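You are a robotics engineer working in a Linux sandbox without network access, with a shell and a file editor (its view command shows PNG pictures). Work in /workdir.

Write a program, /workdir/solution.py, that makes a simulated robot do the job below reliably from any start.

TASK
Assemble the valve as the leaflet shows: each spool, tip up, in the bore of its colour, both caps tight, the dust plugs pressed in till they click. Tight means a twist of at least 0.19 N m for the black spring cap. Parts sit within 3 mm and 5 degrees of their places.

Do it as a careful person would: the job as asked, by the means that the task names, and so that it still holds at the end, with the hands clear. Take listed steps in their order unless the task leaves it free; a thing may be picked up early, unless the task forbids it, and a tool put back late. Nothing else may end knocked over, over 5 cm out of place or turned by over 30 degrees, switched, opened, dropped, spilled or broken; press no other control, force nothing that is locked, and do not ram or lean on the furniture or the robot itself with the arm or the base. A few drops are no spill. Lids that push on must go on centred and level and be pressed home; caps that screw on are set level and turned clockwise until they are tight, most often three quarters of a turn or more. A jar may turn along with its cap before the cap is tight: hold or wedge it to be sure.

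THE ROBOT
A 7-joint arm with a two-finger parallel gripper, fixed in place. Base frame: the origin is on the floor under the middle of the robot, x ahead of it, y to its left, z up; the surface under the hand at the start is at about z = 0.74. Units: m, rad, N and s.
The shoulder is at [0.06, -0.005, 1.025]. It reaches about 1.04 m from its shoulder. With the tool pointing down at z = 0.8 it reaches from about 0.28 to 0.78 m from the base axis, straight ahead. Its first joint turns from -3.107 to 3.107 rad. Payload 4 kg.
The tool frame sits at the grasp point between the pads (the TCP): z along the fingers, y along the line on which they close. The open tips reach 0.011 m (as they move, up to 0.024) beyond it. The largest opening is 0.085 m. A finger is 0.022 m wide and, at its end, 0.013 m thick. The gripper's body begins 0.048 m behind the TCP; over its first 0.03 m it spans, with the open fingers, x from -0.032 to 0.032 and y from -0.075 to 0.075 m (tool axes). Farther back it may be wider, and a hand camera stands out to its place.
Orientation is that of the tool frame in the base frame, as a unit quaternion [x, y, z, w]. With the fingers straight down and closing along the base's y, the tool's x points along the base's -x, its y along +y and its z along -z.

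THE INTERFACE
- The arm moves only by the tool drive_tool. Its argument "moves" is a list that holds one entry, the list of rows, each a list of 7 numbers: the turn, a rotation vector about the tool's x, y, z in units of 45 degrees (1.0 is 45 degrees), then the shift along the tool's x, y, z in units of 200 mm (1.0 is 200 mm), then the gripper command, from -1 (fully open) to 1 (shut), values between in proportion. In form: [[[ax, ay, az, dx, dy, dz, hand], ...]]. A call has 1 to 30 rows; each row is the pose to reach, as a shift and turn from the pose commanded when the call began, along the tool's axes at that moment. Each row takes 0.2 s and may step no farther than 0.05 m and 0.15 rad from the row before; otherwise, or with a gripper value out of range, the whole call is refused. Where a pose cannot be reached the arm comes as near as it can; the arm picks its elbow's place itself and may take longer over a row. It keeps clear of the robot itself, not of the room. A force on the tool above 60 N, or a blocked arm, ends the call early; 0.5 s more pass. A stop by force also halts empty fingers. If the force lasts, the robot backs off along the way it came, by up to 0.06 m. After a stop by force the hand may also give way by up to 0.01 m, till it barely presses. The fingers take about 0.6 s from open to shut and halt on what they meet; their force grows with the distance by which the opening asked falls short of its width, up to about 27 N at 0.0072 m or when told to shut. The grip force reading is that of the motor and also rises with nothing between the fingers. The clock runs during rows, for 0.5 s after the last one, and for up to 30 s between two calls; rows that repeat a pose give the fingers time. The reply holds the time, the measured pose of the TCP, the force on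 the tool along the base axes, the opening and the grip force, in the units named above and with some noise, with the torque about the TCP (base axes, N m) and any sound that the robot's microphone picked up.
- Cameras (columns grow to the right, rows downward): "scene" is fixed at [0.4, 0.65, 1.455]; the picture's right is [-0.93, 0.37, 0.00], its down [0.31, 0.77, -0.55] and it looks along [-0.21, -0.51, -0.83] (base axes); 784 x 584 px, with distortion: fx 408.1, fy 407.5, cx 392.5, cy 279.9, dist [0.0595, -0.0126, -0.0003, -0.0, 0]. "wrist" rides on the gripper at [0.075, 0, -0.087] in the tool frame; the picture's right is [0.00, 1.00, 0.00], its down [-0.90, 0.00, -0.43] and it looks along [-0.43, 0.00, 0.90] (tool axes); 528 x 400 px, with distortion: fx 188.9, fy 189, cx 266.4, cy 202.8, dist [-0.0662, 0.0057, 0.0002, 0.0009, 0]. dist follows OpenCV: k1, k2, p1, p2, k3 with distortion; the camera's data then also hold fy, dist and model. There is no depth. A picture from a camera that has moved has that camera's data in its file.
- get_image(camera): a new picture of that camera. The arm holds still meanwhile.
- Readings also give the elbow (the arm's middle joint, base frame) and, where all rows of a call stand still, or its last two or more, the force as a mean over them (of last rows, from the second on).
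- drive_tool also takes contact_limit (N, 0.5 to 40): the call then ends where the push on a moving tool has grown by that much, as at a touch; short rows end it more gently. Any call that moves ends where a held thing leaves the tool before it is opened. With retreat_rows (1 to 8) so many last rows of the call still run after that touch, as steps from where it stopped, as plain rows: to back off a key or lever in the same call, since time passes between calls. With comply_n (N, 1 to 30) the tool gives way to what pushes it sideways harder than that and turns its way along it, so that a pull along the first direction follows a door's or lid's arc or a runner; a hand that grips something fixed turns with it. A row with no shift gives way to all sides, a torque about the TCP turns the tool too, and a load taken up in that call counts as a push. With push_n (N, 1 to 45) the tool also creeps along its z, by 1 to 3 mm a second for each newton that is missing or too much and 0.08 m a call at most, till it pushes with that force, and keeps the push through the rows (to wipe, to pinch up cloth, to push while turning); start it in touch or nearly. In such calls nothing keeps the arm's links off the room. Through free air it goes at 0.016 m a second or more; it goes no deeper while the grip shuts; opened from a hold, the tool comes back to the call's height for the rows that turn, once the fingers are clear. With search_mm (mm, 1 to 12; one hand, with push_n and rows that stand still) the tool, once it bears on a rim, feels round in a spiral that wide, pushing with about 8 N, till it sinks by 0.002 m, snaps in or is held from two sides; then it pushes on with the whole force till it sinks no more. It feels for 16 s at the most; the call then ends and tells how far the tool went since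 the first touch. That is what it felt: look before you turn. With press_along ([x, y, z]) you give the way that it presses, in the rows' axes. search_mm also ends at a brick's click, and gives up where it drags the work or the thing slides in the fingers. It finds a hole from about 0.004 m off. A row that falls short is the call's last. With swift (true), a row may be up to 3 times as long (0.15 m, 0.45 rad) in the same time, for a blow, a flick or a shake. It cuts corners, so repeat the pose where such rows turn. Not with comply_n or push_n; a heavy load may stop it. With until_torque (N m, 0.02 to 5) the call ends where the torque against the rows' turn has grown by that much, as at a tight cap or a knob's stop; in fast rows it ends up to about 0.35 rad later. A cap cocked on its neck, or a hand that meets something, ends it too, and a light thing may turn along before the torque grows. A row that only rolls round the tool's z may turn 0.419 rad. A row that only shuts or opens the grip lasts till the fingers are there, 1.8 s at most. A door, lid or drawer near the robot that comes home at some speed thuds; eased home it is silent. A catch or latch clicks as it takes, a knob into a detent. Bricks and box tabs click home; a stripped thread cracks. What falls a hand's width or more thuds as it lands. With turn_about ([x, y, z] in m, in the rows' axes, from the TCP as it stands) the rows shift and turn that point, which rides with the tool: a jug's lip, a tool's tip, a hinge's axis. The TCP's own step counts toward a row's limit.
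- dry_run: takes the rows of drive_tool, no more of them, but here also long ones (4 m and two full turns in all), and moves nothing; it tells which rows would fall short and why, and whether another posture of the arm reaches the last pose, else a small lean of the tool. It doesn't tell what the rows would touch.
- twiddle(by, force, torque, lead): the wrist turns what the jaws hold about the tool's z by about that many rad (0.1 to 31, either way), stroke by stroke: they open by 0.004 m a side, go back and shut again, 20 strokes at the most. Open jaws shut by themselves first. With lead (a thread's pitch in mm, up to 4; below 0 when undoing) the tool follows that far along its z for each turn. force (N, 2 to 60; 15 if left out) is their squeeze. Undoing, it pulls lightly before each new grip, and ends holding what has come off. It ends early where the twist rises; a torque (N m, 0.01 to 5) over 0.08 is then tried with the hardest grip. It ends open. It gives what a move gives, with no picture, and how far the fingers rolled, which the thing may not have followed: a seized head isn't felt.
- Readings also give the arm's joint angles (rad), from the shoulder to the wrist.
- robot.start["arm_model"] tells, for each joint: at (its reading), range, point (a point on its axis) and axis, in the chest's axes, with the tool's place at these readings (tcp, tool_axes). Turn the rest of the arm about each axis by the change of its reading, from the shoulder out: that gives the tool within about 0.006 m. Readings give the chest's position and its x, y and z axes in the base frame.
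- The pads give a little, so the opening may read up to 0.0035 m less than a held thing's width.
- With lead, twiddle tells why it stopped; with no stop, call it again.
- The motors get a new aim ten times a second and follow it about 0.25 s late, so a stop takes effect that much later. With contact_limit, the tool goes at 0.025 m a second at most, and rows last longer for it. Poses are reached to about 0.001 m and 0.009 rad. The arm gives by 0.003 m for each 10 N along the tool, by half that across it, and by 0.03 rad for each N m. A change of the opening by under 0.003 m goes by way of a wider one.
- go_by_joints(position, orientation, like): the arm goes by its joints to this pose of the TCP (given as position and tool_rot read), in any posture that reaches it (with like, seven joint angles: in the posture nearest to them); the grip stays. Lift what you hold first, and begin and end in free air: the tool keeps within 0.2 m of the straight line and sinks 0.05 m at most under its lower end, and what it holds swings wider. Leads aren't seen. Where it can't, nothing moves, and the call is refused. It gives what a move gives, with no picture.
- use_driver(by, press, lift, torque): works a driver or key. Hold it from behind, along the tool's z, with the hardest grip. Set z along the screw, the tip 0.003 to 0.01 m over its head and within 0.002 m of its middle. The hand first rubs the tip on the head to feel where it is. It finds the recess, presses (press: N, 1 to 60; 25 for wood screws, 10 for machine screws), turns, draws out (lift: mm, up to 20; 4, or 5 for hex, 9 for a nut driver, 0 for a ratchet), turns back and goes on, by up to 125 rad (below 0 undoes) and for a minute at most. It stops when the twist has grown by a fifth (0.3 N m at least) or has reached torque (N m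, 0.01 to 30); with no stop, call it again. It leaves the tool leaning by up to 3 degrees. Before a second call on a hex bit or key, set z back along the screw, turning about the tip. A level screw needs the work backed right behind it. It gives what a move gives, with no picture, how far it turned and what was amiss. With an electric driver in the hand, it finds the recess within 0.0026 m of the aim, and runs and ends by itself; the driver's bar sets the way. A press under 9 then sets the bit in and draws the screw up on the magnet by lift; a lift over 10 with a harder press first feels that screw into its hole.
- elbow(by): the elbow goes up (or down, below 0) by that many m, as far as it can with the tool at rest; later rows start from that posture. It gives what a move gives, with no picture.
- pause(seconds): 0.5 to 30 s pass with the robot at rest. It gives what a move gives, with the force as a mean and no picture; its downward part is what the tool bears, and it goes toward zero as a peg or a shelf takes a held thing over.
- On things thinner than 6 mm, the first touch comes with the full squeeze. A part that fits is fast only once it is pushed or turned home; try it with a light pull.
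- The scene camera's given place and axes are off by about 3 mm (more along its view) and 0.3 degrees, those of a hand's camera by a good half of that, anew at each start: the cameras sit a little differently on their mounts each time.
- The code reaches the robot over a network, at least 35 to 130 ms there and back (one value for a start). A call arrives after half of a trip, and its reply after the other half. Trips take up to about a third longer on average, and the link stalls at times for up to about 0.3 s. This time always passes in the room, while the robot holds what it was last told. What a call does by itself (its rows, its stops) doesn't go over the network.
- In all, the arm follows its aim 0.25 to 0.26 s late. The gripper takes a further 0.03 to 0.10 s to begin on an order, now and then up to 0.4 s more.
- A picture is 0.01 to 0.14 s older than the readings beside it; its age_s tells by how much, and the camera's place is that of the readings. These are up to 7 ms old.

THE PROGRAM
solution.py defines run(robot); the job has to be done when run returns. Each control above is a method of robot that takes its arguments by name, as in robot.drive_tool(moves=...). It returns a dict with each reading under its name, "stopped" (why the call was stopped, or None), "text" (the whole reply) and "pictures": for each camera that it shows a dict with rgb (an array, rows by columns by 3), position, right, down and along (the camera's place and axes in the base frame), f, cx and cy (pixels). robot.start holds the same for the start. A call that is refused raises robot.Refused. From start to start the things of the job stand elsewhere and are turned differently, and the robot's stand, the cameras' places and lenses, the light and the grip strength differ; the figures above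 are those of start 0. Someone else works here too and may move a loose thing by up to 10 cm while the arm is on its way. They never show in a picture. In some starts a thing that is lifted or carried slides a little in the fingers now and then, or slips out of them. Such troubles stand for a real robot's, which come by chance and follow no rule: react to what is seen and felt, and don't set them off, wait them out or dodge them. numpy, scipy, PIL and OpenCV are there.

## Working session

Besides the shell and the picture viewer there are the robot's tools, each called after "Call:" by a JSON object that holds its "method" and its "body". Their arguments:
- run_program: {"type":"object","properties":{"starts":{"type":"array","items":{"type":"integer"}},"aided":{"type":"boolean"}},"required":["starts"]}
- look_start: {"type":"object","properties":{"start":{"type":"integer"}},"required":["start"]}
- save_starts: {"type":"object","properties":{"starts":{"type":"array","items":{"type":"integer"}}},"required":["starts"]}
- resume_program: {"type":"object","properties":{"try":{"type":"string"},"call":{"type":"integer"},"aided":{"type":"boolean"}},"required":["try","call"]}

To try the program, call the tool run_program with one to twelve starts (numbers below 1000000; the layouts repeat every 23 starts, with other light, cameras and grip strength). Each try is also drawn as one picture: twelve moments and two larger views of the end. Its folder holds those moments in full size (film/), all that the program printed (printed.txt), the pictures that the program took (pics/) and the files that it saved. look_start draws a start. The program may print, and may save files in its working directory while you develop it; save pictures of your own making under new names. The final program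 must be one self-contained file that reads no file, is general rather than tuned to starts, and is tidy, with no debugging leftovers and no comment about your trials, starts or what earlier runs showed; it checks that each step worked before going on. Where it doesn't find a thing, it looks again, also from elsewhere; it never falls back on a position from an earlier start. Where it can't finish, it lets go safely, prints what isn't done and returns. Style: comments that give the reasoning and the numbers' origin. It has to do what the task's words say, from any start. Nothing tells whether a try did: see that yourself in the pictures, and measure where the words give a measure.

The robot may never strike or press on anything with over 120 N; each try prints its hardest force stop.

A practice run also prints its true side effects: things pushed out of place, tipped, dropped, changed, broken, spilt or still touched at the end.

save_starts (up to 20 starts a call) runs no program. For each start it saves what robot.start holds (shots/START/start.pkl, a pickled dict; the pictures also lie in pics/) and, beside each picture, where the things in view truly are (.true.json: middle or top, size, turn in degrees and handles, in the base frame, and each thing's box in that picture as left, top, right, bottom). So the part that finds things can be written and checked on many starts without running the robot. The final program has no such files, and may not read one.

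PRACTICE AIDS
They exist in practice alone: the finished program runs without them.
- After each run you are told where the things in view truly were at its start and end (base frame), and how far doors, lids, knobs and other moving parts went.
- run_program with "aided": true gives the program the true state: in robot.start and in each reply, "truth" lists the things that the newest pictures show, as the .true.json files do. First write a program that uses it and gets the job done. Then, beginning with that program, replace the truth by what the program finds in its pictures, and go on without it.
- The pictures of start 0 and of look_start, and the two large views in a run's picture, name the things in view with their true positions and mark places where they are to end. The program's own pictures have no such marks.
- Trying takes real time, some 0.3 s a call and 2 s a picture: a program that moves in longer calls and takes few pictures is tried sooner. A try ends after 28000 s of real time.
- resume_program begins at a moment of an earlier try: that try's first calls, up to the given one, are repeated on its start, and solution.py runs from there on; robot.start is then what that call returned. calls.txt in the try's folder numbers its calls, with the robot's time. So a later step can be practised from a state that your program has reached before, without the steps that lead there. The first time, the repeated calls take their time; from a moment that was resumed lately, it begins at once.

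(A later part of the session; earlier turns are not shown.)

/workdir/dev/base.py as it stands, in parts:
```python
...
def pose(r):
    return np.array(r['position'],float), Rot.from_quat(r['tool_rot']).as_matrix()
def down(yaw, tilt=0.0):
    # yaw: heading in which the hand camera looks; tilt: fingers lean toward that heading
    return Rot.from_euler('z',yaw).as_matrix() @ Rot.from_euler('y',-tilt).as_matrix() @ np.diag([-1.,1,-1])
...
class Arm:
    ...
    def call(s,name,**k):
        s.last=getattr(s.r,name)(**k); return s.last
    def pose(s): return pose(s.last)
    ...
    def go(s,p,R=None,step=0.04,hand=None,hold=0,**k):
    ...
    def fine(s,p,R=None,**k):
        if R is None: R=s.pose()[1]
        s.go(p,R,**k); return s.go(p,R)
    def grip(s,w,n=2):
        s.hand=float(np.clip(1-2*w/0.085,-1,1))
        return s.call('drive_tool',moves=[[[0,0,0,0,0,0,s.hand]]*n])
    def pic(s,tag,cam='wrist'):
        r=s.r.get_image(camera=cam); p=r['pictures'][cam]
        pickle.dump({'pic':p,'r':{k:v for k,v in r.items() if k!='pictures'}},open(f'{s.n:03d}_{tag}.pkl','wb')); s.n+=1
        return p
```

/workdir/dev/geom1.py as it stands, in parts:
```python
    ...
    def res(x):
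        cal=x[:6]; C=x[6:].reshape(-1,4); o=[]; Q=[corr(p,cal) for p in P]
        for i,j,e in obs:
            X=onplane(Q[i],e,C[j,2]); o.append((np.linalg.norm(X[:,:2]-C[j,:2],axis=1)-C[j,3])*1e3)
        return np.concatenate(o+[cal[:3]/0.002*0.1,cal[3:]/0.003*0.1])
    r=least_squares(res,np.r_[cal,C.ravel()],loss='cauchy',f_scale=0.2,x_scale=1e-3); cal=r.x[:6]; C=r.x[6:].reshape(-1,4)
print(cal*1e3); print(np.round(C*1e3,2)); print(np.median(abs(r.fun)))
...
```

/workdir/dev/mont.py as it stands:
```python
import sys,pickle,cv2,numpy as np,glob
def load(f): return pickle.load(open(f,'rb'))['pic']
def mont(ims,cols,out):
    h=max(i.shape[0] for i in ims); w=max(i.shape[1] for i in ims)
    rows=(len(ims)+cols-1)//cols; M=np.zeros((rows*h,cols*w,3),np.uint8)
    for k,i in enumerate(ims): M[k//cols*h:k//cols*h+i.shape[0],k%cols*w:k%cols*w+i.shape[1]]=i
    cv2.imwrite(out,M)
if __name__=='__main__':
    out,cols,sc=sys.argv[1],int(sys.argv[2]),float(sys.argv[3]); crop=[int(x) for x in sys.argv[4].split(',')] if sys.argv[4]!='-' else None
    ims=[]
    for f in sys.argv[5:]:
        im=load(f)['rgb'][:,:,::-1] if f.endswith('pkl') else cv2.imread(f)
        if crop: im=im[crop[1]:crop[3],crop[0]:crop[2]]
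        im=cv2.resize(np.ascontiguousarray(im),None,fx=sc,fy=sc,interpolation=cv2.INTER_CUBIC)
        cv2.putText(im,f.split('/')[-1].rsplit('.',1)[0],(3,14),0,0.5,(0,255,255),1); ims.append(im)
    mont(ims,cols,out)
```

```bash
cd /workdir; python3 - <<'E'
s=open('dev/geom1.py').read()
s=s.replace("""        return np.concatenate(o+[cal[:3]/0.002*0.1,cal[3:]/0.003*0.1])""","""        o=np.concatenate(o); o=np.sign(o)*0.2*np.sqrt(np.log1p((o/0.2)**2))
        return np.concatenate([o,cal[:3]/0.002*0.7,cal[3:]/0.003*0.7])""").replace("loss='cauchy',f_scale=0.2,","")
open('dev/geom1.py','w').write(s)
E
python3 dev/geom1.py
```

```text
[0.41578585 0.43168184 0.82      ] [0.47678459 0.37571912 0.82      ] 0.08278086065656301
[ 1.02420147  0.30573159  1.15723494  0.08377494 -2.30235176 -1.17832758]
[[417.35 430.52 824.21  27.46]
 [417.28 430.54 823.95  22.41]
 [473.81 373.98 823.76  27.51]
 [473.81 374.   823.83  22.5 ]
 [438.2  327.25 823.58   6.62]
 [404.26 361.17 823.5    6.71]
 [370.39 395.18 823.58   6.68]
 [417.1  430.66 832.52  11.21]
 [473.82 374.02 831.96  11.22]]
0.11508043669022797
0.07990238611534678
[[-3.995e+01 -0.000e+00]
 [-4.002e+01 -4.000e-02]
 [ 3.995e+01 -0.000e+00]
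 [ 3.993e+01  1.000e-02]
 [ 4.785e+01 -5.821e+01]
 [-1.400e-01 -5.826e+01]
 [-4.813e+01 -5.820e+01]
 [-4.023e+01 -8.000e-02]
 [ 3.993e+01  4.000e-02]]
[ 73.9 -79.  824.2]
[-74.7 -78.3 824.2]
[-76.4  30.2 824.2]
[ 73.9  30.6 824.2]
[-74.5 -77.2 824.2]
[-73.9  31.1 824.2]
foot [-98.9 -61.8 747.9] [-97.2  15.1 751.3]
bolt [-87.6 -49.1 752.5]
```

```bash
cd /workdir; cat >> dev/base.py <<'E'
def show(a,tag,tgt=None):
    r=a.last; p,R=pose(r)
    e='' if tgt is None else f' err {np.round((p-tgt)*1e3,1)}'
    print(f"{tag}: t{r['clock']} p{r['position']}{e} z{np.round(R[:2,2]*1e3)} F{r['wrist_force']} T{r['torque']} w{r['grip_width']} g{r['grip_force']} stop={r['stopped']}")
    known=('clock','position','tool_rot','wrist_force','torque','grip_width','grip_force','joint','elbow','chest','stopped')
    x=[l for l in r['text'].split('\n') if not l.startswith(known)]
    if x: print('    ',' | '.join(x))
def truth(a,name=''):
    for t in a.last.get('truth',{}).get('things',[]) if isinstance(a.last.get('truth'),dict) else a.last.get('truth',[]):
        if name in t['name']: print('   T',t['name'],t['centre'],t['tilt'],t['foot_top_z'],t['yaw'])
E
cat > dev/e2.py <<'E'
def run(robot):
    a=Arm(robot); print(type(robot.start['truth']), robot.start.keys(), [m for m in dir(robot) if m[0]!='_'])
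    B=np.array([0.4173,0.4305,0]); Y=np.array([0.4738,0.3740,0]); Z=np.array([0,0,1.])
    R=down(np.radians(45))
    t=np.array([0.43,0.385,0.90]); a.go(t,R,hand=1.0); show(a,'a',t); print(a.last.keys())
    a.call('pause',seconds=0.5); show(a,'pause',t)
    a.call('pause',seconds=0.5); show(a,'pause',t)
    a.go(t,R); show(a,'again',t)
    a.go(t,R); show(a,'again',t)
    t=np.array([0.43,0.385,0.86]); a.go(t,R,hold=2); show(a,'hold2',t)
    a.go(t-0.03*Z,R,step=0.002,contact_limit=2); show(a,'touch top')
    a.call('pause',seconds=0.5); show(a,'pause')
    t=B+0.87*Z; a.go(t,R,hold=2); show(a,'boss',t)
    a.go(t-0.03*Z,R,step=0.002,contact_limit=2); show(a,'touch boss')
    a.call('pause',seconds=0.5); show(a,'pause')
    a.go(B+0.95*Z,R)
    a.go([0.24,0.52,0.92],R); t=np.array([0.24,0.52,0.78]); a.go(t,R,hold=2); show(a,'table',t)
    a.go(t-0.03*Z,R,step=0.002,contact_limit=2); show(a,'touch table')
    a.call('pause',seconds=0.5); show(a,'pause')
    a.go([0.24,0.52,0.92],R); a.pic('shut')
    R=down(np.radians(65)); S=np.array([0.31,0.611,0])
    a.go(S+0.90*Z,R,hand=0.0); a.fine(S+0.90*Z,R); a.pic('spool'); 
    a.fine(S+0.860*Z,R); show(a,'pre',S+0.86*Z); a.pic('spool')
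    a.grip(0,1); show(a,'grip'); a.pic('spool'); truth(a,'blue')
    p,_=a.pose(); a.go(p+0.04*Z,R,step=0.01); show(a,'lift'); a.pic('spool')
    a.go(S+0.97*Z,R); a.go(B+0.97*Z,R); a.fine(B+0.947*Z,R); show(a,'over',B+0.947*Z); a.pic('over'); a.pic('over','scene'); truth(a,'blue')
    a.go(B+0.92*Z,R,step=0.002,contact_limit=3); show(a,'ins'); a.pic('ins'); truth(a,'blue')
E
cat dev/base.py dev/e2.py > solution.py
```

```text
(no output)
```

Call:
{"method": "run_program", "body": {"starts": [0], "aided": true}}

```text
start 0: the program ran to its end; ended at 40 s after 37 calls; force stops 0; side effects: vv spool0 is still touched; picture: runs/005_start0/film.png
truly, at the start (base frame, m): blue-tipped spool middle [0.31, 0.611, 0.803], turned -18.0 degrees; orange wiper ring middle [0.182, 0.478, 0.744], turned 90.0 degrees; green spring middle [0.578, 0.305, 0.755], turned -4.0 degrees; yellow-tipped spool middle [0.243, 0.633, 0.803], turned -18.0 degrees; orange wiper ring middle [0.095, 0.559, 0.744], turned 76.0 degrees; green spring middle [0.302, 0.348, 0.755], turned -143.0 degrees; black spring cap middle [0.509, 0.437, 0.767], turned -142.0 degrees; black spring cap middle [0.369, 0.24, 0.767], turned 155.0 degrees; red dust plug middle [0.292, 0.446, 0.752], turned 43.0 degrees; red dust plug middle [0.557, 0.236, 0.752], turned -171.0 degrees; red dust plug middle [0.722, 0.17, 0.752], turned 96.0 degrees; dust plug rack middle [0.498, 0.145, 0.749], turned -45.0 degrees
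truly, at the end (base frame, m): blue-tipped spool middle [0.416, 0.431, 0.868], turned -19.0 degrees; orange wiper ring middle [0.182, 0.478, 0.744], turned 90.0 degrees; green spring middle [0.578, 0.305, 0.755], turned -4.0 degrees; yellow-tipped spool middle [0.243, 0.633, 0.803], turned -18.0 degrees; orange wiper ring middle [0.095, 0.559, 0.744], turned 76.0 degrees; green spring middle [0.302, 0.348, 0.755], turned -143.0 degrees; black spring cap middle [0.509, 0.437, 0.767], turned -142.0 degrees; black spring cap middle [0.369, 0.24, 0.767], turned 155.0 degrees; red dust plug middle [0.292, 0.446, 0.752], turned 43.0 degrees; red dust plug middle [0.557, 0.236, 0.752], turned -171.0 degrees; red dust plug middle [0.722, 0.17, 0.752], turned 96.0 degrees; leaflet middle [0.595, 0.643, 0.873], turned -38.0 degrees; graded spool pallet middle [0.277, 0.622, 0.757], turned -18.0 degrees; dust plug rack middle [0.498, 0.145, 0.749], turned -45.0 degrees
T[0.02, 0.03, -0.03] w0.0 g21.8 stop=None
     mean force: [0.18, 0.34, 0.55]
STOP stopped in row 8: the force on the tool changed by as much as was asked; the commanded pose now lies on the row's line, as far along as the tool got
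touch boss: t13.2 p[0.4176, 0.4291, 0.8588] z[-1.  2.] F[-0.4, 0.7, 1.1] T[0.0, -0.02, 0.0] w0.0 g21.9 stop=stopped in row 8: the force on the tool changed by as much as was asked; the commanded pose now lies on the row's line, as far along as the tool got
pause: t14.2 p[0.4175, 0.4291, 0.8588] z[-1.  2.] F[-0.1, -1.0, 0.0] T[-0.05, 0.01, 0.0] w0.0 g21.8 stop=None
     mean force: [0.15, -0.23, 0.39]
table: t19.0 p[0.2393, 0.518, 0.7805] err [-0.7 -2.   0.5] z[-3.  1.] F[-0.4, -0.3, -0.1] T[0.03, -0.01, 0.02] w0.0 g22.1 stop=None
     mean force: [-0.05, 0.41, -0.87]
STOP stopped in row 10: the force on the tool changed by as much as was asked; the commanded pose now lies on the row's line, as far along as the tool got
touch table: t21.5 p[0.2402, 0.5194, 0.7639] z[-3.  1.] F[-0.6, -1.1, 1.0] T[0.0, -0.05, 0.02] w0.0 g21.6 stop=stopped in row 10: the force on the tool changed by as much as was asked; the commanded pose now lies on the row's line, as far along as the tool got
pause: t22.6 p[0.2401, 0.5195, 0.7639] z[-4.  0.] F[0.4, 0.1, 0.4] T[0.01, 0.0, 0.01] w0.0 g21.9 stop=None
     mean force: [-0.12, -0.07, 0.23]
pre: t28.7 p[0.3109, 0.6117, 0.8601] err [0.9 0.7 0.1] z[-3.  1.] F[0.3, -0.4, -0.2] T[0.0, 0.01, -0.03] w0.0428 g0.0 stop=None
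grip: t29.9 p[0.3107, 0.6113, 0.8595] z[ 3. -1.] F[-0.5, -0.8, -0.4] T[-0.06, 0.0, 0.0] w0.0217 g27.1 stop=None
     mean force: [-0.06, -0.08, -0.05]
   T blue-tipped spool [0.311, 0.611, 0.803] 0 [0.753, 0.853] -18.0
lift: t31.6 p[0.3113, 0.6117, 0.9011] z[ 6. -1.] F[0.1, 0.0, -3.3] T[0.03, -0.03, 0.0] w0.0217 g26.9 stop=None
over: t36.1 p[0.4164, 0.4297, 0.9463] err [-0.9 -0.8 -0.7] z[4. 0.] F[0.3, 0.1, -2.5] T[-0.02, -0.05, 0.01] w0.0217 g26.7 stop=None
   T blue-tipped spool [0.416, 0.43, 0.89] 0 [0.84, 0.94] -19.0
STOP stopped in row 14: the force on the tool changed by as much as was asked; the commanded pose now lies on the row's line, as far along as the tool got
ins: t39.7 p[0.4157, 0.4315, 0.9246] z[ 3. -8.] F[0.1, -0.4, -2.4] T[0.0, -0.07, 0.01] w0.0217 g26.9 stop=stopped in row 14: the force on the tool changed by as much as was asked; the commanded pose now lies on the row's line, as far along as the tool got
   T blue-tipped spool [0.416, 0.431, 0.868] 0 [0.818, 0.918] -19.0
```

```bash
cd /workdir; head -16 runs/005_start0/printed.txt | cut -c1-420;  python3 dev/mont.py view/a.png 3 2 130,130,400,400 runs/005_start0/00[0-5]_*.pkl runs/005_start0/007*.pkl
```

```text
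<class 'list'> dict_keys(['stopped', 'text', 'clock', 'position', 'tool_rot', 'wrist_force', 'torque', 'grip_width', 'grip_force', 'joint angles', 'elbow', 'chest position', 'chest axes', 'truth', 'pictures', 'arm_model']) ['Refused', 'start']
a: t2.0 p[0.4279, 0.3886, 0.9017] err [-2.1  3.6  1.7] z[-1. -7.] F[0.5, 0.3, 0.5] T[0.0, 0.05, -0.03] w0.0 g21.2 stop=None
dict_keys(['stopped', 'text', 'clock', 'position', 'tool_rot', 'wrist_force', 'torque', 'grip_width', 'grip_force', 'joint angles', 'elbow', "joints allow a turn about the tool's z of", 'chest position', 'chest axes', 'truth', 'pictures'])
pause: t3.1 p[0.4274, 0.3883, 0.9017] err [-2.6  3.3  1.7] z[-0. -4.] F[0.4, -0.6, -0.1] T[0.04, -0.04, 0.01] w0.0 g21.9 stop=None
     mean force: [-0.22, 0.2, -0.15]
pause: t4.1 p[0.4274, 0.3883, 0.9017] err [-2.6  3.3  1.7] z[-0. -4.] F[0.3, -0.3, -0.3] T[0.0, -0.01, -0.01] w0.0 g22.1 stop=None
     mean force: [0.03, 0.12, -0.4]
again: t4.9 p[0.431, 0.384, 0.8996] err [ 1.  -1.  -0.4] z[2. 5.] F[-0.2, -0.3, -0.1] T[0.02, 0.01, 0.0] w0.0 g21.7 stop=None
again: t5.6 p[0.4311, 0.3843, 0.8999] err [ 1.1 -0.7 -0.1] z[-0. -4.] F[0.3, 0.4, 0.7] T[0.0, 0.02, 0.0] w0.0 g21.7 stop=None
hold2: t6.8 p[0.4293, 0.3839, 0.8593] err [-0.7 -1.1 -0.7] z[-1.  2.] F[-0.1, -0.1, 0.8] T[0.01, 0.0, 0.01] w0.0 g22.0 stop=None
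     mean force: [0.17, 0.35, -0.99]
STOP stopped in row 7: the force on the tool changed by as much as was asked; the commanded pose now lies on the row's line, as far along as the tool got
touch top: t8.7 p[0.4306, 0.3838, 0.8488] z[-1.  2.] F[-0.4, 0.9, -0.1] T[-0.01, 0.03, 0.01] w0.0 g21.6 stop=stopped in row 7: the force on the tool changed by as much as was asked; the commanded pose now lies on the row's line, as far along as the tool got
pause: t9.7 p[0.4306, 0.3837, 0.8488] z[-1.  2.] F[-0.6, 1.3, 0.3] T[0.01, -0.02, 0.02] w0.0 g21.7 stop=None
     mean force: [-0.05, 0.07, 0.11]
boss: t11.1 p[0.4174, 0.4328, 0.8704] err [0.1 2.3 0.4] z[-1.  2.] F[0.1, -0.6, 0.0] T[0.02, 0.03, -0.03] w0.0 g21.8 stop=None
```

View /workdir/view/a.png

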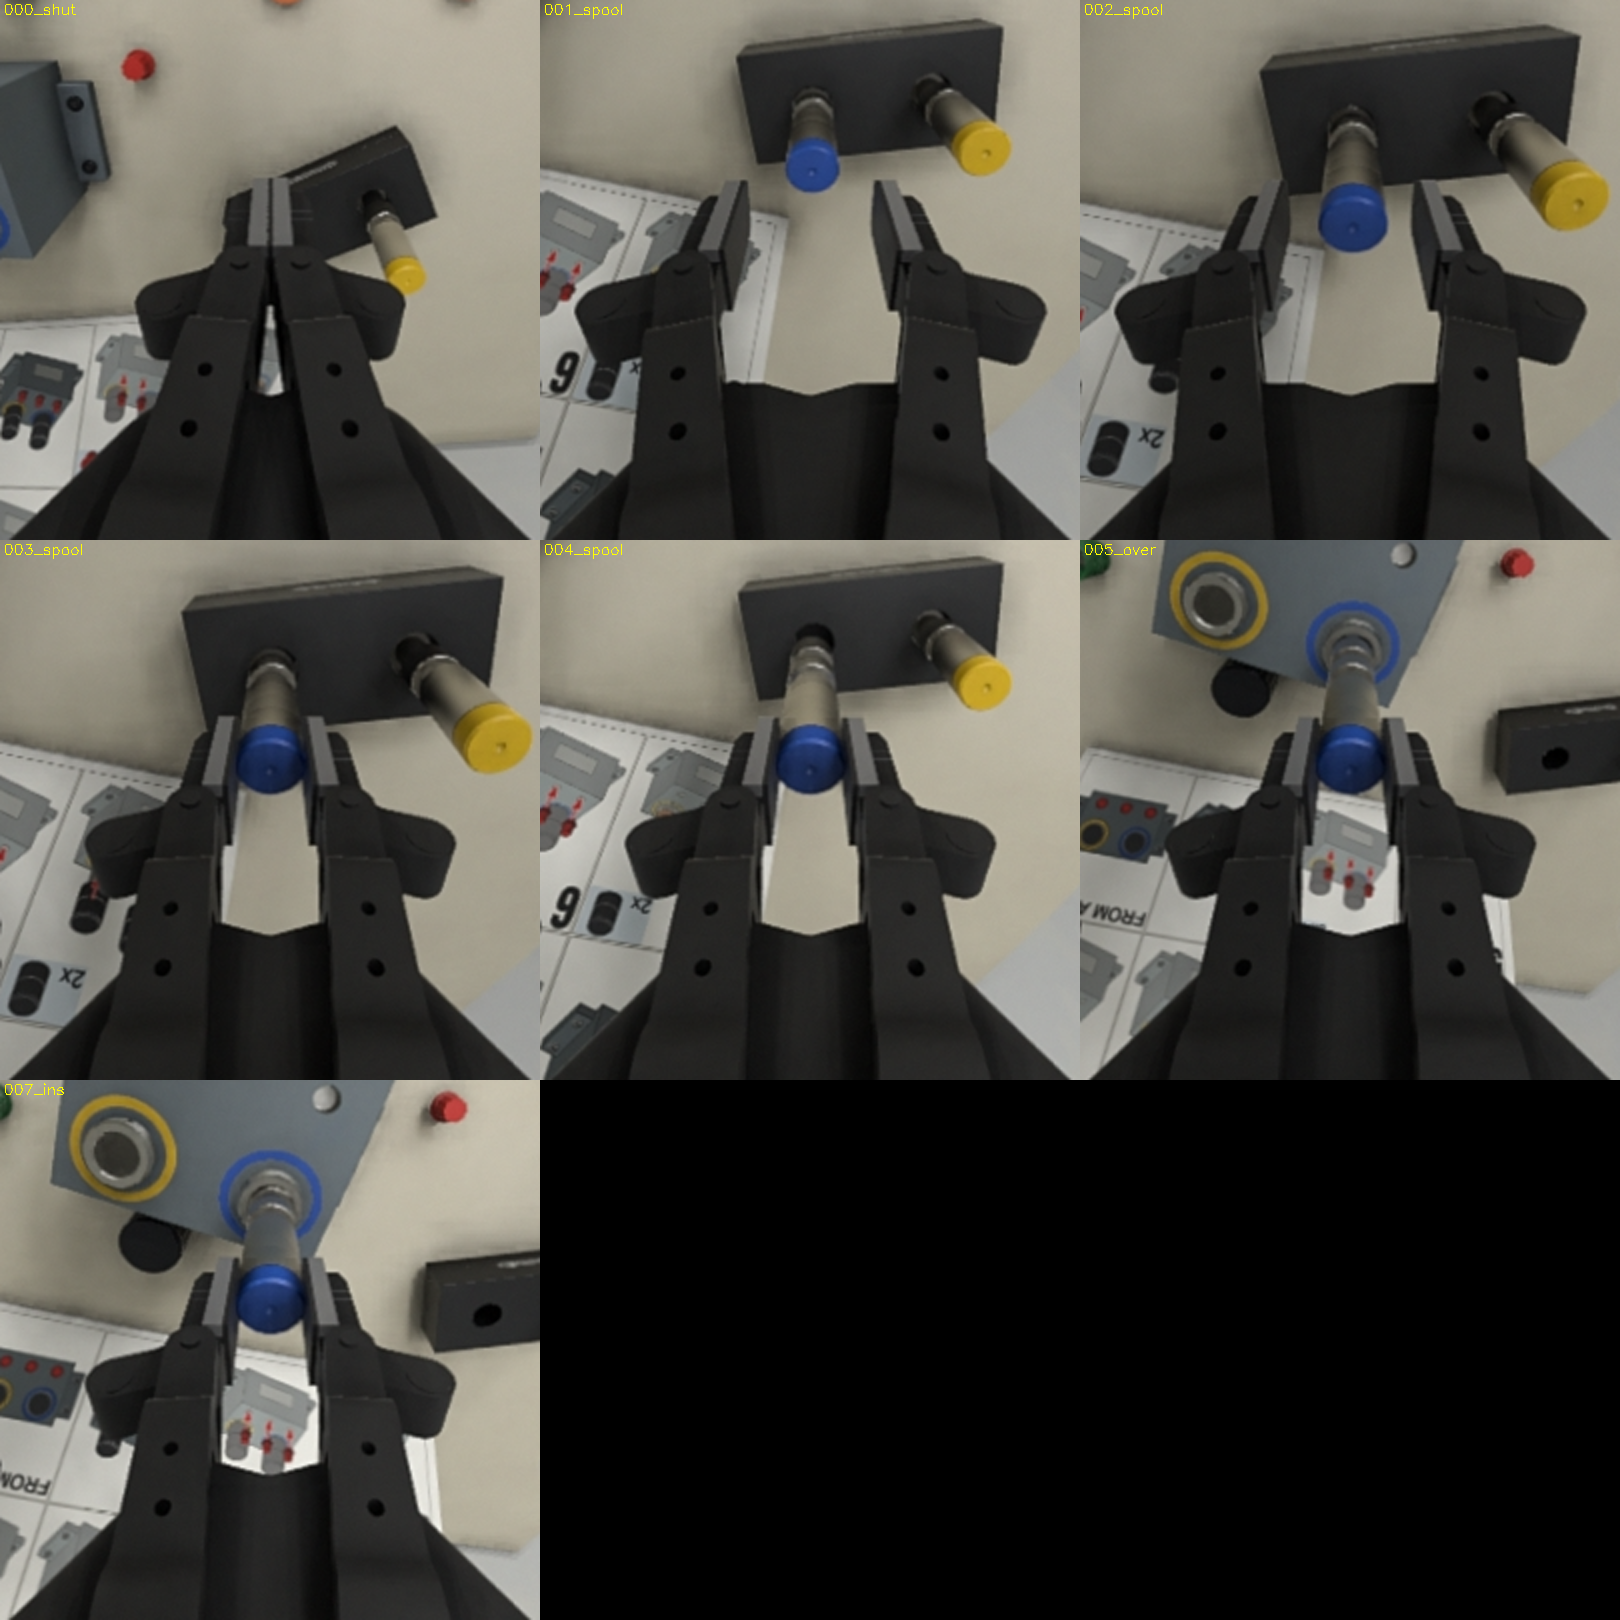

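```bash
cd /workdir; cat >> dev/base.py <<'E'
class Arm2(Arm):
    def __init__(s,robot):
        super().__init__(robot); s.cp,s.cR=pose(robot.start)
    def rows(s,poses,hand=None):
        h=s.hand if hand is None else hand
        return [[float(x) for x in [*(Rot.from_matrix(s.cR.T@R).as_rotvec()/(np.pi/4)),*(s.cR.T@(p-s.cp)/0.2),h]] for p,R in poses]
    def line(s,p,R,step=0.04,astep=0.13,frm=None):
        p0,R0=frm or (s.cp,s.cR); d=np.array(p)-p0; w=Rot.from_matrix(R0.T@R).as_rotvec()
        n=max(1,int(np.ceil(max(np.linalg.norm(d)/step,np.linalg.norm(w)/astep)-1e-6)))
        return [(p0+d*t,R0@Rot.from_rotvec(w*t).as_matrix()) for t in np.arange(1,n+1)/n]
    def path(s,poses,**k):
        for i in range(0,len(poses),30):
            part=poses[i:i+30]
            r=s.call('drive_tool',moves=[s.rows(part)],**k)
            if r['stopped'] or 'push_n' in k or 'comply_n' in k:
                p,R=pose(r)
                d=part[-1][0]-s.cp; L=np.linalg.norm(d)
                if r['stopped'] and "row's line" in r['stopped'] and L>1e-6:
                    s.cp=s.cp+d*((p-s.cp)@d)/L**2
                else: s.cp,s.cR=p,R
                if r['stopped']: break
            else: s.cp,s.cR=part[-1]
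        return r
    def go(s,p,R=None,step=0.04,hand=None,hold=0,**k):
        if R is None: R=s.cR
        if hand is not None: s.hand=hand
        L=s.line(p,R,step); return s.path(L+[L[-1]]*hold,**k)
    def err(s):
        p,R=s.pose(); return np.round(np.r_[(p-s.cp)*1e3,Rot.from_matrix(R@s.cR.T).as_rotvec()*1e3],1)
E
cat > dev/e3.py <<'E'
def run(robot):
    a=Arm2(robot); a.cR=down(0); rng=np.random.default_rng(0)
    R=down(np.radians(45)); t=np.array([0.43,0.385,0.95])
    a.go(t,R); print('first',a.err())
    for k in range(6):
        d=rng.normal(size=3); d/=np.linalg.norm(d); a.go(t+0.05*d); e1=a.err(); a.go(t); e=a.err(); a.call('pause',seconds=0.5); print('from',np.round(d,2),e1,e,a.err())
    print('small steps')
    for k in range(8):
        a.go(a.cp+[0.0004,0,0]); print(a.err())
    print('down slowly')
    for k in range(6):
        a.go(a.cp+[0,0,-0.008],step=0.004); print(a.err())
    print('dither')
    for k in range(4):
        d=rng.normal(size=3); d/=np.linalg.norm(d); a.go(t+0.05*d)
        L=a.line(t,R)
        for i,amp in enumerate([1,-0.8,0.6,-0.45,0.3,-0.2,0.1,0]):
            L.append((t+amp*0.003*np.array([1,0.3,0.5]),Rot.from_rotvec(amp*0.015*np.array([1,-0.5,0.5])).as_matrix()@R))
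        a.path(L); print(a.err())
    print('correct')
    for k in range(4):
        d=rng.normal(size=3); d/=np.linalg.norm(d); a.go(t+0.05*d); a.go(t,R); o=[]
        for i in range(4):
            p,Rm=a.pose(); o.append(np.round((p-t)*1e3,1).tolist()); a.go(a.cp+(t-p))
        print(o)
    print('yaw')
    for y in (90,0,-45,-135,-180,-90,45):
        a.go(t,down(np.radians(y))); print(y,a.err(),a.last['joint angles'],a.last["joints allow a turn about the tool's z of"],a.last['stopped'])
    print(a.call('elbow',by=0.2)['text']); print(a.err())
    print(robot.dry_run(moves=[a.rows([(np.array([0.74,0.49,0.765]),down(0.6)),(np.array([0.74,0.49,0.765]),down(0.6,0.3)),(np.array([0.74,0.49,0.765]),down(0.6,0.45))])]))
    for r in (0.76,0.78,0.79,0.80,0.82):
        t=np.array([0.06+(r-0.06)*np.cos(0.9),(r-0.06)*np.sin(0.9),0.95]); a.go(t,down(0.9)); print(r,a.err(),a.last['joint angles'],a.last['stopped'])
E
cat dev/base.py dev/e3.py > solution.py
```

```text
(no output)
```

Call:
{"method": "run_program", "body": {"starts": [0], "aided": true}}

```text
start 0: the program ran to its end; ended at 95 s after 79 calls; force stops 0; side effects: none; picture: runs/006_start0/film.png
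truly, at the start (base frame, m): blue-tipped spool middle [0.31, 0.611, 0.803], turned -18.0 degrees; orange wiper ring middle [0.182, 0.478, 0.744], turned 90.0 degrees; green spring middle [0.578, 0.305, 0.755], turned -4.0 degrees; yellow-tipped spool middle [0.243, 0.633, 0.803], turned -18.0 degrees; orange wiper ring middle [0.095, 0.559, 0.744], turned 76.0 degrees; green spring middle [0.302, 0.348, 0.755], turned -143.0 degrees; black spring cap middle [0.509, 0.437, 0.767], turned -142.0 degrees; black spring cap middle [0.369, 0.24, 0.767], turned 155.0 degrees; red dust plug middle [0.292, 0.446, 0.752], turned 43.0 degrees; red dust plug middle [0.557, 0.236, 0.752], turned -171.0 degrees; red dust plug middle [0.722, 0.17, 0.752], turned 96.0 degrees; dust plug rack middle [0.498, 0.145, 0.749], turned -45.0 degrees
truly, at the end (base frame, m): blue-tipped spool middle [0.31, 0.611, 0.803], turned -18.0 degrees; orange wiper ring middle [0.182, 0.478, 0.744], turned 90.0 degrees; green spring middle [0.578, 0.305, 0.755], turned -4.0 degrees; yellow-tipped spool middle [0.243, 0.633, 0.803], turned -18.0 degrees; orange wiper ring middle [0.095, 0.559, 0.744], turned 76.0 degrees; green spring middle [0.302, 0.348, 0.755], turned -143.0 degrees; black spring cap middle [0.509, 0.437, 0.767], turned -142.0 degrees; black spring cap middle [0.369, 0.24, 0.767], turned 155.0 degrees; red dust plug middle [0.292, 0.446, 0.752], turned 43.0 degrees; red dust plug middle [0.557, 0.236, 0.752], turned -171.0 degrees; red dust plug middle [0.722, 0.17, 0.752], turned 96.0 degrees; leaflet middle [0.595, 0.643, 0.873], turned -38.0 degrees; graded spool pallet middle [0.277, 0.622, 0.757], turned -18.0 degrees; dust plug rack middle [0.498, 0.145, 0.749],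 turned -45.0 degrees
re': [0.31, 0.611, 0.803], 'size': [0.022, 0.022, 0.1], 'yaw': -18.0, 'tilt': 0, 'foot_top_z': [0.753, 0.853]}, {'name': 'orange wiper ring', 'centre': [0.182, 0.478, 0.744], 'size': [0.031, 0.031, 0.009], 'yaw': 90.0, 'tilt': 0, 'foot_top_z': [0.74, 0.749]}, {'name': 'green spring', 'centre': [0.578, 0.305, 0.755], 'size': [0.029, 0.029, 0.03], 'yaw': -4.0, 'tilt': 0, 'foot_top_z': [0.74, 0.77]}, {'name': 'yellow-tipped spool', 'centre': [0.243, 0.633, 0.803], 'size': [0.022, 0.022, 0.1], 'yaw': -18.0, 'tilt': 0, 'foot_top_z': [0.753, 0.853]}, {'name': 'orange wiper ring', 'centre': [0.095, 0.559, 0.744], 'size': [0.031, 0.031, 0.009], 'yaw': 76.0, 'tilt': 0, 'foot_top_z': [0.74, 0.749]}, {'name': 'green spring', 'centre': [0.302, 0.348, 0.755], 'size': [0.029, 0.029, 0.03], 'yaw': -143.0, 'tilt': 0, 'foot_top_z': [0.74, 0.77]}, {'name': 'black spring cap', 'centre': [0.509, 0.437, 0.767], 'size': [0.044, 0.044, 0.055], 'yaw': -142.0, 'tilt': 0, 'foot_top_z': [0.74, 0.795]}, {'name': 'black spring cap', 'centre': [0.369, 0.24, 0.767], 'size': [0.044, 0.044, 0.055], 'yaw': 155.0, 'tilt': 0, 'foot_top_z': [0.74, 0.795]}, {'name': 'red dust plug', 'centre': [0.292, 0.446, 0.752], 'size': [0.021, 0.021, 0.025], 'yaw': 43.0, 'tilt': 0, 'foot_top_z': [0.74, 0.765]}, {'name': 'red dust plug', 'centre': [0.557, 0.236, 0.752], 'size': [0.021, 0.021, 0.025], 'yaw': -171.0, 'tilt': 0, 'foot_top_z': [0.74, 0.765]}, {'name': 'red dust plug', 'centre': [0.722, 0.17, 0.752], 'size': [0.021, 0.021, 0.025], 'yaw': 96.0, 'tilt': 0, 'foot_top_z': [0.74, 0.765]}, {'name': 'dust plug rack', 'centre': [0.498, 0.145, 0.749], 'size': [0.15, 0.05, 0.018], 'yaw': -45.0, 'tilt': 0, 'foot_top_z': [0.74, 0.758]}, {'name': 'leaflet', 'centre': [0.595, 0.643, 0.873], 'size': [0.42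, 0.193, 0.265], 'yaw': -38.0, 'tilt': 0, 'foot_top_z': [0.74, 1.005]}, {'name': 'graded spool pallet', 'centre': [0.277, 0.622, 0.757], 'size': [0.15, 0.07, 0.035], 'yaw': -18.0, 'tilt': 0, 'foot_top_z': [0.74, 0.775]}], 'pictures': {}}
0.76 [-3.  -8.9  0.5 -0.9  1.8 -6.7] [0.841, 1.185, -0.665, 0.202, 0.627, 1.798, 3.068] None
0.78 [-13.4 -22.6   0.7   0.9  -1.8  -6.7] [0.843, 1.22, -0.969, 0.155, 0.929, 1.829, 3.06] None
0.79 [-19.5 -30.4   1.2   3.5  -2.7  -6.7] [0.843, 1.218, -0.967, 0.155, 0.927, 1.829, 3.06] None
0.8 [-25.3 -37.1   1.3   3.5  -2.7  -6.7] [0.855, 1.227, -0.963, 0.126, 0.93, 1.84, 3.074] None
0.82 [-37.7 -52.8   1.4   3.5  -2.7  -6.7] [0.853, 1.227, -0.963, 0.126, 0.93, 1.84, 3.074] None
```

```bash
cd /workdir; head -38 runs/006_start0/printed.txt | cut -c1-200
```

```text
first [-2.   3.   1.3 -2.9 -3.4 -1.4]
from [ 0.19 -0.2   0.96] [-2.1  1.9  1.  -1.1 -2.6 -1.4] [-0.8  3.2  1.9 -2.9 -3.4 -4. ] [-0.8  3.1  1.7 -1.8 -0.8 -4. ]
from [ 0.16 -0.82  0.55] [-2.  -0.1  0.5  1.5 -3.7 -4. ] [-1.4 -0.6 -1.6 -3.7 -1.5 -4. ] [-2.3 -0.2 -1.3 -1.8 -0.8 -4. ]
from [ 0.74  0.54 -0.4 ] [-0.3  1.8 -0.9 -1.8 -0.8 -4. ] [-1.1  1.8 -0.6 -0.3 -4.5 -3.2] [-0.6  2.  -1.3 -1.8 -0.8 -4. ]
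from [-0.9  -0.44  0.03] [-0.2  1.4  0.7 -0.3 -4.5 -4. ] [ 0.2  2.7 -1.7 -2.6  1.1 -1.4] [ 0.   1.9 -1.7 -1.8 -0.8 -4. ]
from [-0.88 -0.08 -0.47] [ 0.8  0.7  0.5 -1.4 -7.1 -4. ] [-1.8 -1.9  0.5  0.   0.  -4. ] [-2.1 -1.9  0.5 -1.8 -0.8 -4. ]
from [-0.76 -0.56 -0.33] [-2.  -1.8 -0.7 -0.3 -4.5 -4. ] [ 0.  -0.6 -2.9 -1.8 -0.8 -4. ] [ 0.  -1.  -2.6 -1.8 -0.8 -4. ]
small steps
[ 0.7 -1.3 -1.6 -1.8 -0.8 -4. ]
[ 0.3 -1.3 -1.4 -1.8 -0.8 -4. ]
[ 0.  -0.4 -0.6 -1.8 -0.8 -4. ]
[-0.4 -0.4 -0.5 -1.8 -0.8 -4. ]
[-0.8 -0.4 -0.5 -1.8 -0.8 -4. ]
[ 0.3  0.1 -0.7 -1.8 -0.8 -4. ]
[ 1.  -0.4 -0.9 -1.8 -0.8 -4. ]
[ 0.4 -0.3 -1.  -1.8 -0.8 -4. ]
down slowly
[-0.4 -0.1 -1.  -2.9 -3.4 -4. ]
[ 0.1 -1.2 -2.1 -2.9 -3.4 -4. ]
[ 0.6  0.5 -0.8 -1.8 -0.8 -4. ]
[ 0.7  0.6 -0.7 -1.8 -0.8 -4. ]
[ 1.5  0.5 -0.3 -1.8 -0.8 -4. ]
[ 0.9 -0.7 -0.1 -2.9 -3.4 -4. ]
dither
[-0.1 -0.3  1.2 -1.5  3.7  0.5]
[ 0.4  0.3  0.2  0.8 -1.8  3.1]
[ 1.1 -0.3  0.9 -0.8  1.8  0.5]
[ 1.  -0.4 -1.  -1.8 -0.8  3.1]
correct
[[0.1, -0.2, 0.8], [0.2, -0.3, -0.3], [0.5, 0.9, -0.5], [-0.1, -0.7, 0.4]]
[[1.4, -0.4, 1.4], [-1.0, 0.9, -1.1], [1.1, -0.2, 1.2], [-0.1, -0.4, -1.0]]
[[0.4, 0.8, -0.4], [-0.2, -0.8, -0.4], [-0.2, -0.9, 0.2], [0.7, 1.1, 0.0]]
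[[0.7, 2.1, -2.4], [0.2, 0.0, 0.6], [-0.3, -1.0, 0.9], [-0.3, -0.7, -0.1]]
yaw
90 [ 0.6  0.3 -0.5  1.4 -4.2 -2.8] [0.276, 1.321, -1.911, 1.302, 1.41, 1.957, 3.058] [6.283, 0.0] None
0 [ 0.2 -0.2 -1.   0.   0.  -6. ] [0.227, 1.098, -1.541, 1.3, 1.107, 1.669, 1.593] [6.109, -1.571] None
-45 [ 0.7 -0.4  0.  -5.2 -2.2 -2.3] [0.236, 1.025, -1.419, 1.295, 1.009, 1.592, 0.864] [5.236, -2.269] None
-135 [ 0.6 -0.2  0.5 -1.5  3.7  0.5] [0.279, 0.874, -1.131, 1.295, 0.773, 1.433, -0.567] [3.665, -3.84] None
```

```bash
cd /workdir; sed -n 39,62p runs/006_start0/printed.txt | cut -c1-900
```

```text
-180 [-1.2  0.  -0.9 -2.  -2.   2. ] [0.33, 0.801, -0.967, 1.306, 0.653, 1.36, -1.279] [2.967, -4.712] None
-90 [-0.2  0.3  0.2  4.2 -1.4 -0. ] [0.244, 0.953, -1.295, 1.302, 0.904, 1.506, 0.134] [4.538, -3.142] None
45 [0.  0.1 0.4 2.9 3.4 0.5] [0.23, 1.162, -1.651, 1.297, 1.19, 1.747, 2.347] [6.283, -0.698] None
clock: 88.9
position: [0.4301, 0.3854, 0.9503]
tool_rot: [-0.381, 0.925, 0.0, 0.0]
wrist_force: [-0.1, -0.5, 0.1]
torque: [0.03, -0.03, 0.0]
grip_width: 0.085
grip_force: 0.1
joint angles: [0.564, 0.651, -0.433, 1.312, 0.272, 1.236, 2.916]
elbow: [0.2764, 0.1294, 1.3622]
out of reach, approached as far as the arm can: row 1
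chest position: [0.0, 0.0001, 1.0248]
chest axes: [[1.0, 0.0, 0.0], [0.0, 1.0, 0.0], [0.0, 0.0, 1.0]]
[ 0.1  0.4  0.3  0.   0.  -4. ]
{'stopped': None, 'text': 'would fall short: row 1, 2 (row 1: joint 7 at its end (1 is at the shoulder); short by 0.146 m and 0.07 rad; another posture of the arm reaches the last pose)', 'would fall short': 'row 1, 2 (row 1: joint 7 at its end (1 is at the shoulder); short by 0.146 m and 0.07 rad; another posture of the arm reaches the last pose)', 'truth': [{'name': 'blue-tipped spool', 'centre': [0.31, 0.611, 0.803], 'size': [0.022, 0.022, 0.1], 'yaw': -18.0, 'tilt': 0, 'foot_top_z': [0.753, 0.853]}, {'name': 'orange wiper ring', 'centre': [0.182, 0.478, 0.744], 'size': [0.031, 0.031, 0.009], 'yaw': 90.0, 'tilt': 0, 'foot_top_z': [0.74, 0.749]}, {'name': 'green spring', 'centre': [0.578, 0.305, 0.755], 'size': [0.029, 0.029, 0.03], 'yaw': -4.0, 'tilt': 0, 'foot_top_z': [0.74, 0.77]}, {'name': 'yellow-tipped spool', 'centre': [0.243, 0.633, 0.803], 'size': [0.022, 0.022, 0.1], 'yaw': -
0.76 [-3.  -8.9  0.5 -0.9  1.8 -6.7] [0.841, 1.185, -0.665, 0.202, 0.627, 1.798, 3.068] None
0.78 [-13.4 -22.6   0.7   0.9  -1.8  -6.7] [0.843, 1.22, -0.969, 0.155, 0.929, 1.829, 3.06] None
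0.79 [-19.5 -30.4   1.2   3.5  -2.7  -6.7] [0.843, 1.218, -0.967, 0.155, 0.927, 1.829, 3.06] None
0.8 [-25.3 -37.1   1.3   3.5  -2.7  -6.7] [0.855, 1.227, -0.963, 0.126, 0.93, 1.84, 3.074] None
0.82 [-37.7 -52.8   1.4   3.5  -2.7  -6.7] [0.853, 1.227, -0.963, 0.126, 0.93, 1.84, 3.074] None
```

```bash
cd /workdir; cat >> dev/base.py <<'E'
Z=np.array([0,0,1.]); SH=np.array([0.06,0,0])
def radial(p): return np.arctan2(p[1],p[0]-0.06)
def hw(w): return float(np.clip(1-2*w/0.085,-1,1))
def aim(a,t,tol=0.0006,n=4):
    a.go(t,step=0.015)
    for i in range(n):
        e=a.pose()[0]-t
        if np.linalg.norm(e[:2])<tol: break
        a.go(t,hold=0)
def pick(a,xy,z,w,yaw,name,safe=0.90,lift=None):
    S=np.array([*xy,0.]); a.go(S+safe*Z,down(yaw),hand=hw(w)); a.go(S+(z+0.04)*Z); a.pic(name+'_look'); aim(a,S+z*Z); a.grip(0,1); show(a,name+' grip',S+z*Z); a.pic(name+'_grip')
    a.go(S+(z+0.03)*Z,step=0.01); a.go(S+(lift or safe)*Z)
def show(a,tag,tgt=None):
    r=a.last; p,R=pose(r)
    e='' if tgt is None else f' err {np.round((p-tgt)*1e3,1)}'
    s=r['stopped']; s=None if s is None else s[:70]
    print(f"{tag}: t{r['clock']} z{p[2]:.4f}{e} F{r['wrist_force']} T{r['torque']} w{r['grip_width']} g{r['grip_force']} stop={s}")
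    known=('clock','position','tool_rot','wrist_force','torque','grip_width','grip_force','joint','elbow','chest','stopped')
    x=[l for l in r['text'].split('\n') if not l.startswith(known)]
    if x: print('    ',' | '.join(x))
def truth(a,name='',near=None):
    for t in a.last.get('truth',[]):
        if name in t['name'] and (near is None or np.hypot(t['centre'][0]-near[0],t['centre'][1]-near[1])<0.03): print('   T',t['name'],t['centre'],t['tilt'],t['foot_top_z'],t['yaw'])
E
cat > dev/e4.py <<'E'
def run(robot):
    a=Arm2(robot); a.cR=down(0)
    B=np.array([0.4173,0.4305,0]); Y=np.array([0.4738,0.3740,0])
    yv=np.radians(-135)
    a.go([0.42,0.25,1.0],down(-1.2))
    for name,S,H in (('blue',(0.3105,0.611),B),('yellow',(0.243,0.633),Y)):
        pick(a,S,0.862,0.04,np.radians(-110),name,0.93,0.95)
        a.go(H+0.96*Z,down(yv)); aim(a,H+0.948*Z); show(a,'over',H+0.948*Z)
        for i in range(4):
            r=a.go(H+0.84*Z,step=0.005,contact_limit=6); show(a,'ins',H); 
            if a.pose()[0][2]<0.88: break
        a.pic('ins'); truth(a,name)
        a.grip(0.04,1); a.go(H+0.93*Z); a.pic('done'); truth(a,name)
    for S,H in (((0.182,0.478),B),((0.095,0.559),Y)):
        pick(a,S,0.7655,0.05,np.radians(-110),'ring',0.92)
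        a.go(H+0.92*Z,down(yv)); aim(a,H+0.895*Z); a.pic('over'); show(a,'over',H)
        a.go(H+0.85*Z,step=0.004,contact_limit=4); show(a,'ins',H); a.pic('ins'); truth(a,'ring',H)
        if a.pose()[0][2]>0.864:
            a.call('drive_tool',moves=[[[0,0,0,0,0,0,1]]*3],push_n=12,search_mm=3); a.cp,a.cR=a.pose(); show(a,'search',H); a.pic('search'); truth(a,'ring',H)
        a.grip(0.05,1); a.go(H+0.93*Z,down(yv)); a.pic('done'); truth(a,'ring',H)
    for S,H,yw in (((0.302,0.348),B,-135),((0.578,0.305),Y,-140)):
        pick(a,S,0.772,0.05,np.radians(yw),'spring',0.93)
        a.go(H+0.93*Z,down(yv)); aim(a,H+0.90*Z); a.pic('over'); show(a,'over',H)
        a.go(H+0.86*Z,step=0.004,contact_limit=3); show(a,'ins',H); a.pic('ins'); truth(a,'spring',H)
        a.grip(0.05,1); a.go(H+0.93*Z,down(yv)); a.pic('done'); truth(a,'spring',H)
    for S,H,yw in (((0.369,0.24),B,-135),):
        pick(a,S,0.795,0.065,np.radians(yw),'cap',0.95)
        a.go(H+0.95*Z,down(yv)); aim(a,H+0.936*Z); a.pic('over'); show(a,'over',H)
        a.go(H+0.87*Z,step=0.004,contact_limit=4); show(a,'ins',H); a.pic('ins'); truth(a,'cap',H)
E
cat dev/base.py dev/e4.py > solution.py
```

```text
(no output)
```

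Call:
{"method": "run_program", "body": {"starts": [0], "aided": true}}

```text
start 0: the program ran to its end; ended at 153 s after 154 calls; force stops 0; side effects: vv cap1 is still touched; picture: runs/007_start0/film.png
truly, at the start (base frame, m): blue-tipped spool middle [0.31, 0.611, 0.803], turned -18.0 degrees; orange wiper ring middle [0.182, 0.478, 0.744], turned 90.0 degrees; green spring middle [0.578, 0.305, 0.755], turned -4.0 degrees; yellow-tipped spool middle [0.243, 0.633, 0.803], turned -18.0 degrees; orange wiper ring middle [0.095, 0.559, 0.744], turned 76.0 degrees; green spring middle [0.302, 0.348, 0.755], turned -143.0 degrees; black spring cap middle [0.509, 0.437, 0.767], turned -142.0 degrees; black spring cap middle [0.369, 0.24, 0.767], turned 155.0 degrees; red dust plug middle [0.292, 0.446, 0.752], turned 43.0 degrees; red dust plug middle [0.557, 0.236, 0.752], turned -171.0 degrees; red dust plug middle [0.722, 0.17, 0.752], turned 96.0 degrees; dust plug rack middle [0.498, 0.145, 0.749], turned -45.0 degrees
truly, at the end (base frame, m): green spring middle [0.447, 0.513, 0.754], turned -9.0 degrees; yellow-tipped spool middle [0.45, 0.34, 0.84], turned -32.0 degrees; orange wiper ring middle [0.478, 0.38, 0.849], turned 59.0 degrees; black spring cap middle [0.509, 0.437, 0.767], turned -142.0 degrees; black spring cap middle [0.416, 0.431, 0.858], turned 153.0 degrees; red dust plug middle [0.292, 0.446, 0.752], turned 43.0 degrees; red dust plug middle [0.557, 0.236, 0.752], turned -171.0 degrees; red dust plug middle [0.722, 0.17, 0.752], turned 96.0 degrees; graded spool pallet middle [0.277, 0.622, 0.757], turned -18.0 degrees; leaflet middle [0.595, 0.643, 0.873], turned -38.0 degrees; dust plug rack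 middle [0.498, 0.145, 0.749], turned -45.0 degrees
-6.000e-01  8.951e+02] F[-0.3, -0.2, -0.1] T[-0.03, 0.0, -0.02] w0.0307 g26.6 stop=None
     mean force: [-0.17, 0.03, 0.22]
ins: t90.9 z0.8756 err [-3.000e-01 -2.000e-01  8.756e+02] F[-0.4, 0.0, 0.7] T[0.0, 0.03, 0.01] w0.0307 g26.9 stop=stopped in row 7: the force on the tool changed by as much as was aske
   T orange wiper ring [0.473, 0.374, 0.855] 1 [0.85, 0.86] 51.0
search: t99.7 z0.8714 err [  2.1   3.9 871.4] F[-1.5, -0.4, 3.1] T[-0.05, 0.03, -0.01] w0.0307 g26.2 stop=stopped in row 3: it sank and bears again, or is held from two sides; 
     mean force: [0.61, 0.79, 8.24] | the tool went since the first touch: [0.0021, 0.0033, -0.0038]
   T orange wiper ring [0.476, 0.378, 0.851] 23 [0.841, 0.862] 55.0
   T orange wiper ring [0.476, 0.377, 0.853] 22 [0.841, 0.864] 60.0
spring grip: t106.8 z0.7694 err [ 0.  -0.5 -2.6] F[-0.1, -0.5, 0.5] T[-0.01, -0.02, -0.04] w0.0285 g26.0 stop=None
     mean force: [-0.16, 0.12, 0.13]
over: t114.9 z0.8991 err [5.000e-01 9.000e-01 8.991e+02] F[0.0, -0.3, 0.3] T[0.04, 0.0, 0.0] w0.0285 g26.6 stop=None
     mean force: [0.31, 0.28, 0.34]
ins: t116.4 z0.8890 err [-3.00e-01  1.00e+00  8.89e+02] F[0.2, 0.5, 0.0] T[0.01, -0.02, -0.02] w0.0285 g27.1 stop=stopped in row 4: the force on the tool changed by as much as was aske
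   T green spring [0.418, 0.432, 0.875] 1 [0.859, 0.89] -144.0
   T green spring [0.416, 0.43, 0.859] 0 [0.844, 0.874] -147.0
spring grip: t123.8 z0.7727 err [-0.5  0.3  0.7] F[0.9, -0.2, 0.0] T[0.0, 0.01, 0.01] w0.0281 g26.7 stop=None
     mean force: [-0.01, 0.17, -0.28]
over: t131.8 z0.9012 err [2.000e-01 9.000e-01 9.012e+02] F[-0.1, -0.5, 0.0] T[0.0, 0.01, -0.01] w0.0281 g27.3 stop=None
     mean force: [-0.15, -0.15, -0.09]
ins: t133.2 z0.8929 err [-3.000e-01  3.000e-01  8.929e+02] F[-1.1, 0.2, 0.8] T[-0.05, 0.01, 0.02] w0.0281 g27.1 stop=stopped in row 4: the force on the tool changed by as much as was aske
   T green spring [0.473, 0.374, 0.875] 0 [0.86, 0.89] 1.0
cap grip: t141.2 z0.7937 err [ 0.3  0.  -1.3] F[1.6, -0.5, 0.0] T[0.0, -0.01, 0.0] w0.0432 g26.3 stop=None
     mean force: [-0.01, 0.03, 0.04]
over: t149.2 z0.9350 err [ -1.4   2.5 935. ] F[0.1, 0.4, -0.5] T[-0.02, 0.0, 0.01] w0.0432 g26.8 stop=None
     mean force: [0.49, -0.08, -0.69]
ins: t152.6 z0.8850 err [-6.00e-01  7.00e-01  8.85e+02] F[-0.1, 0.2, 0.4] T[-0.02, 0.01, 0.01] w0.0432 g26.7 stop=stopped in row 14: the force on the tool changed by as much as was ask
   T black spring cap [0.416, 0.431, 0.858] 0 [0.831, 0.886] 153.0
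```

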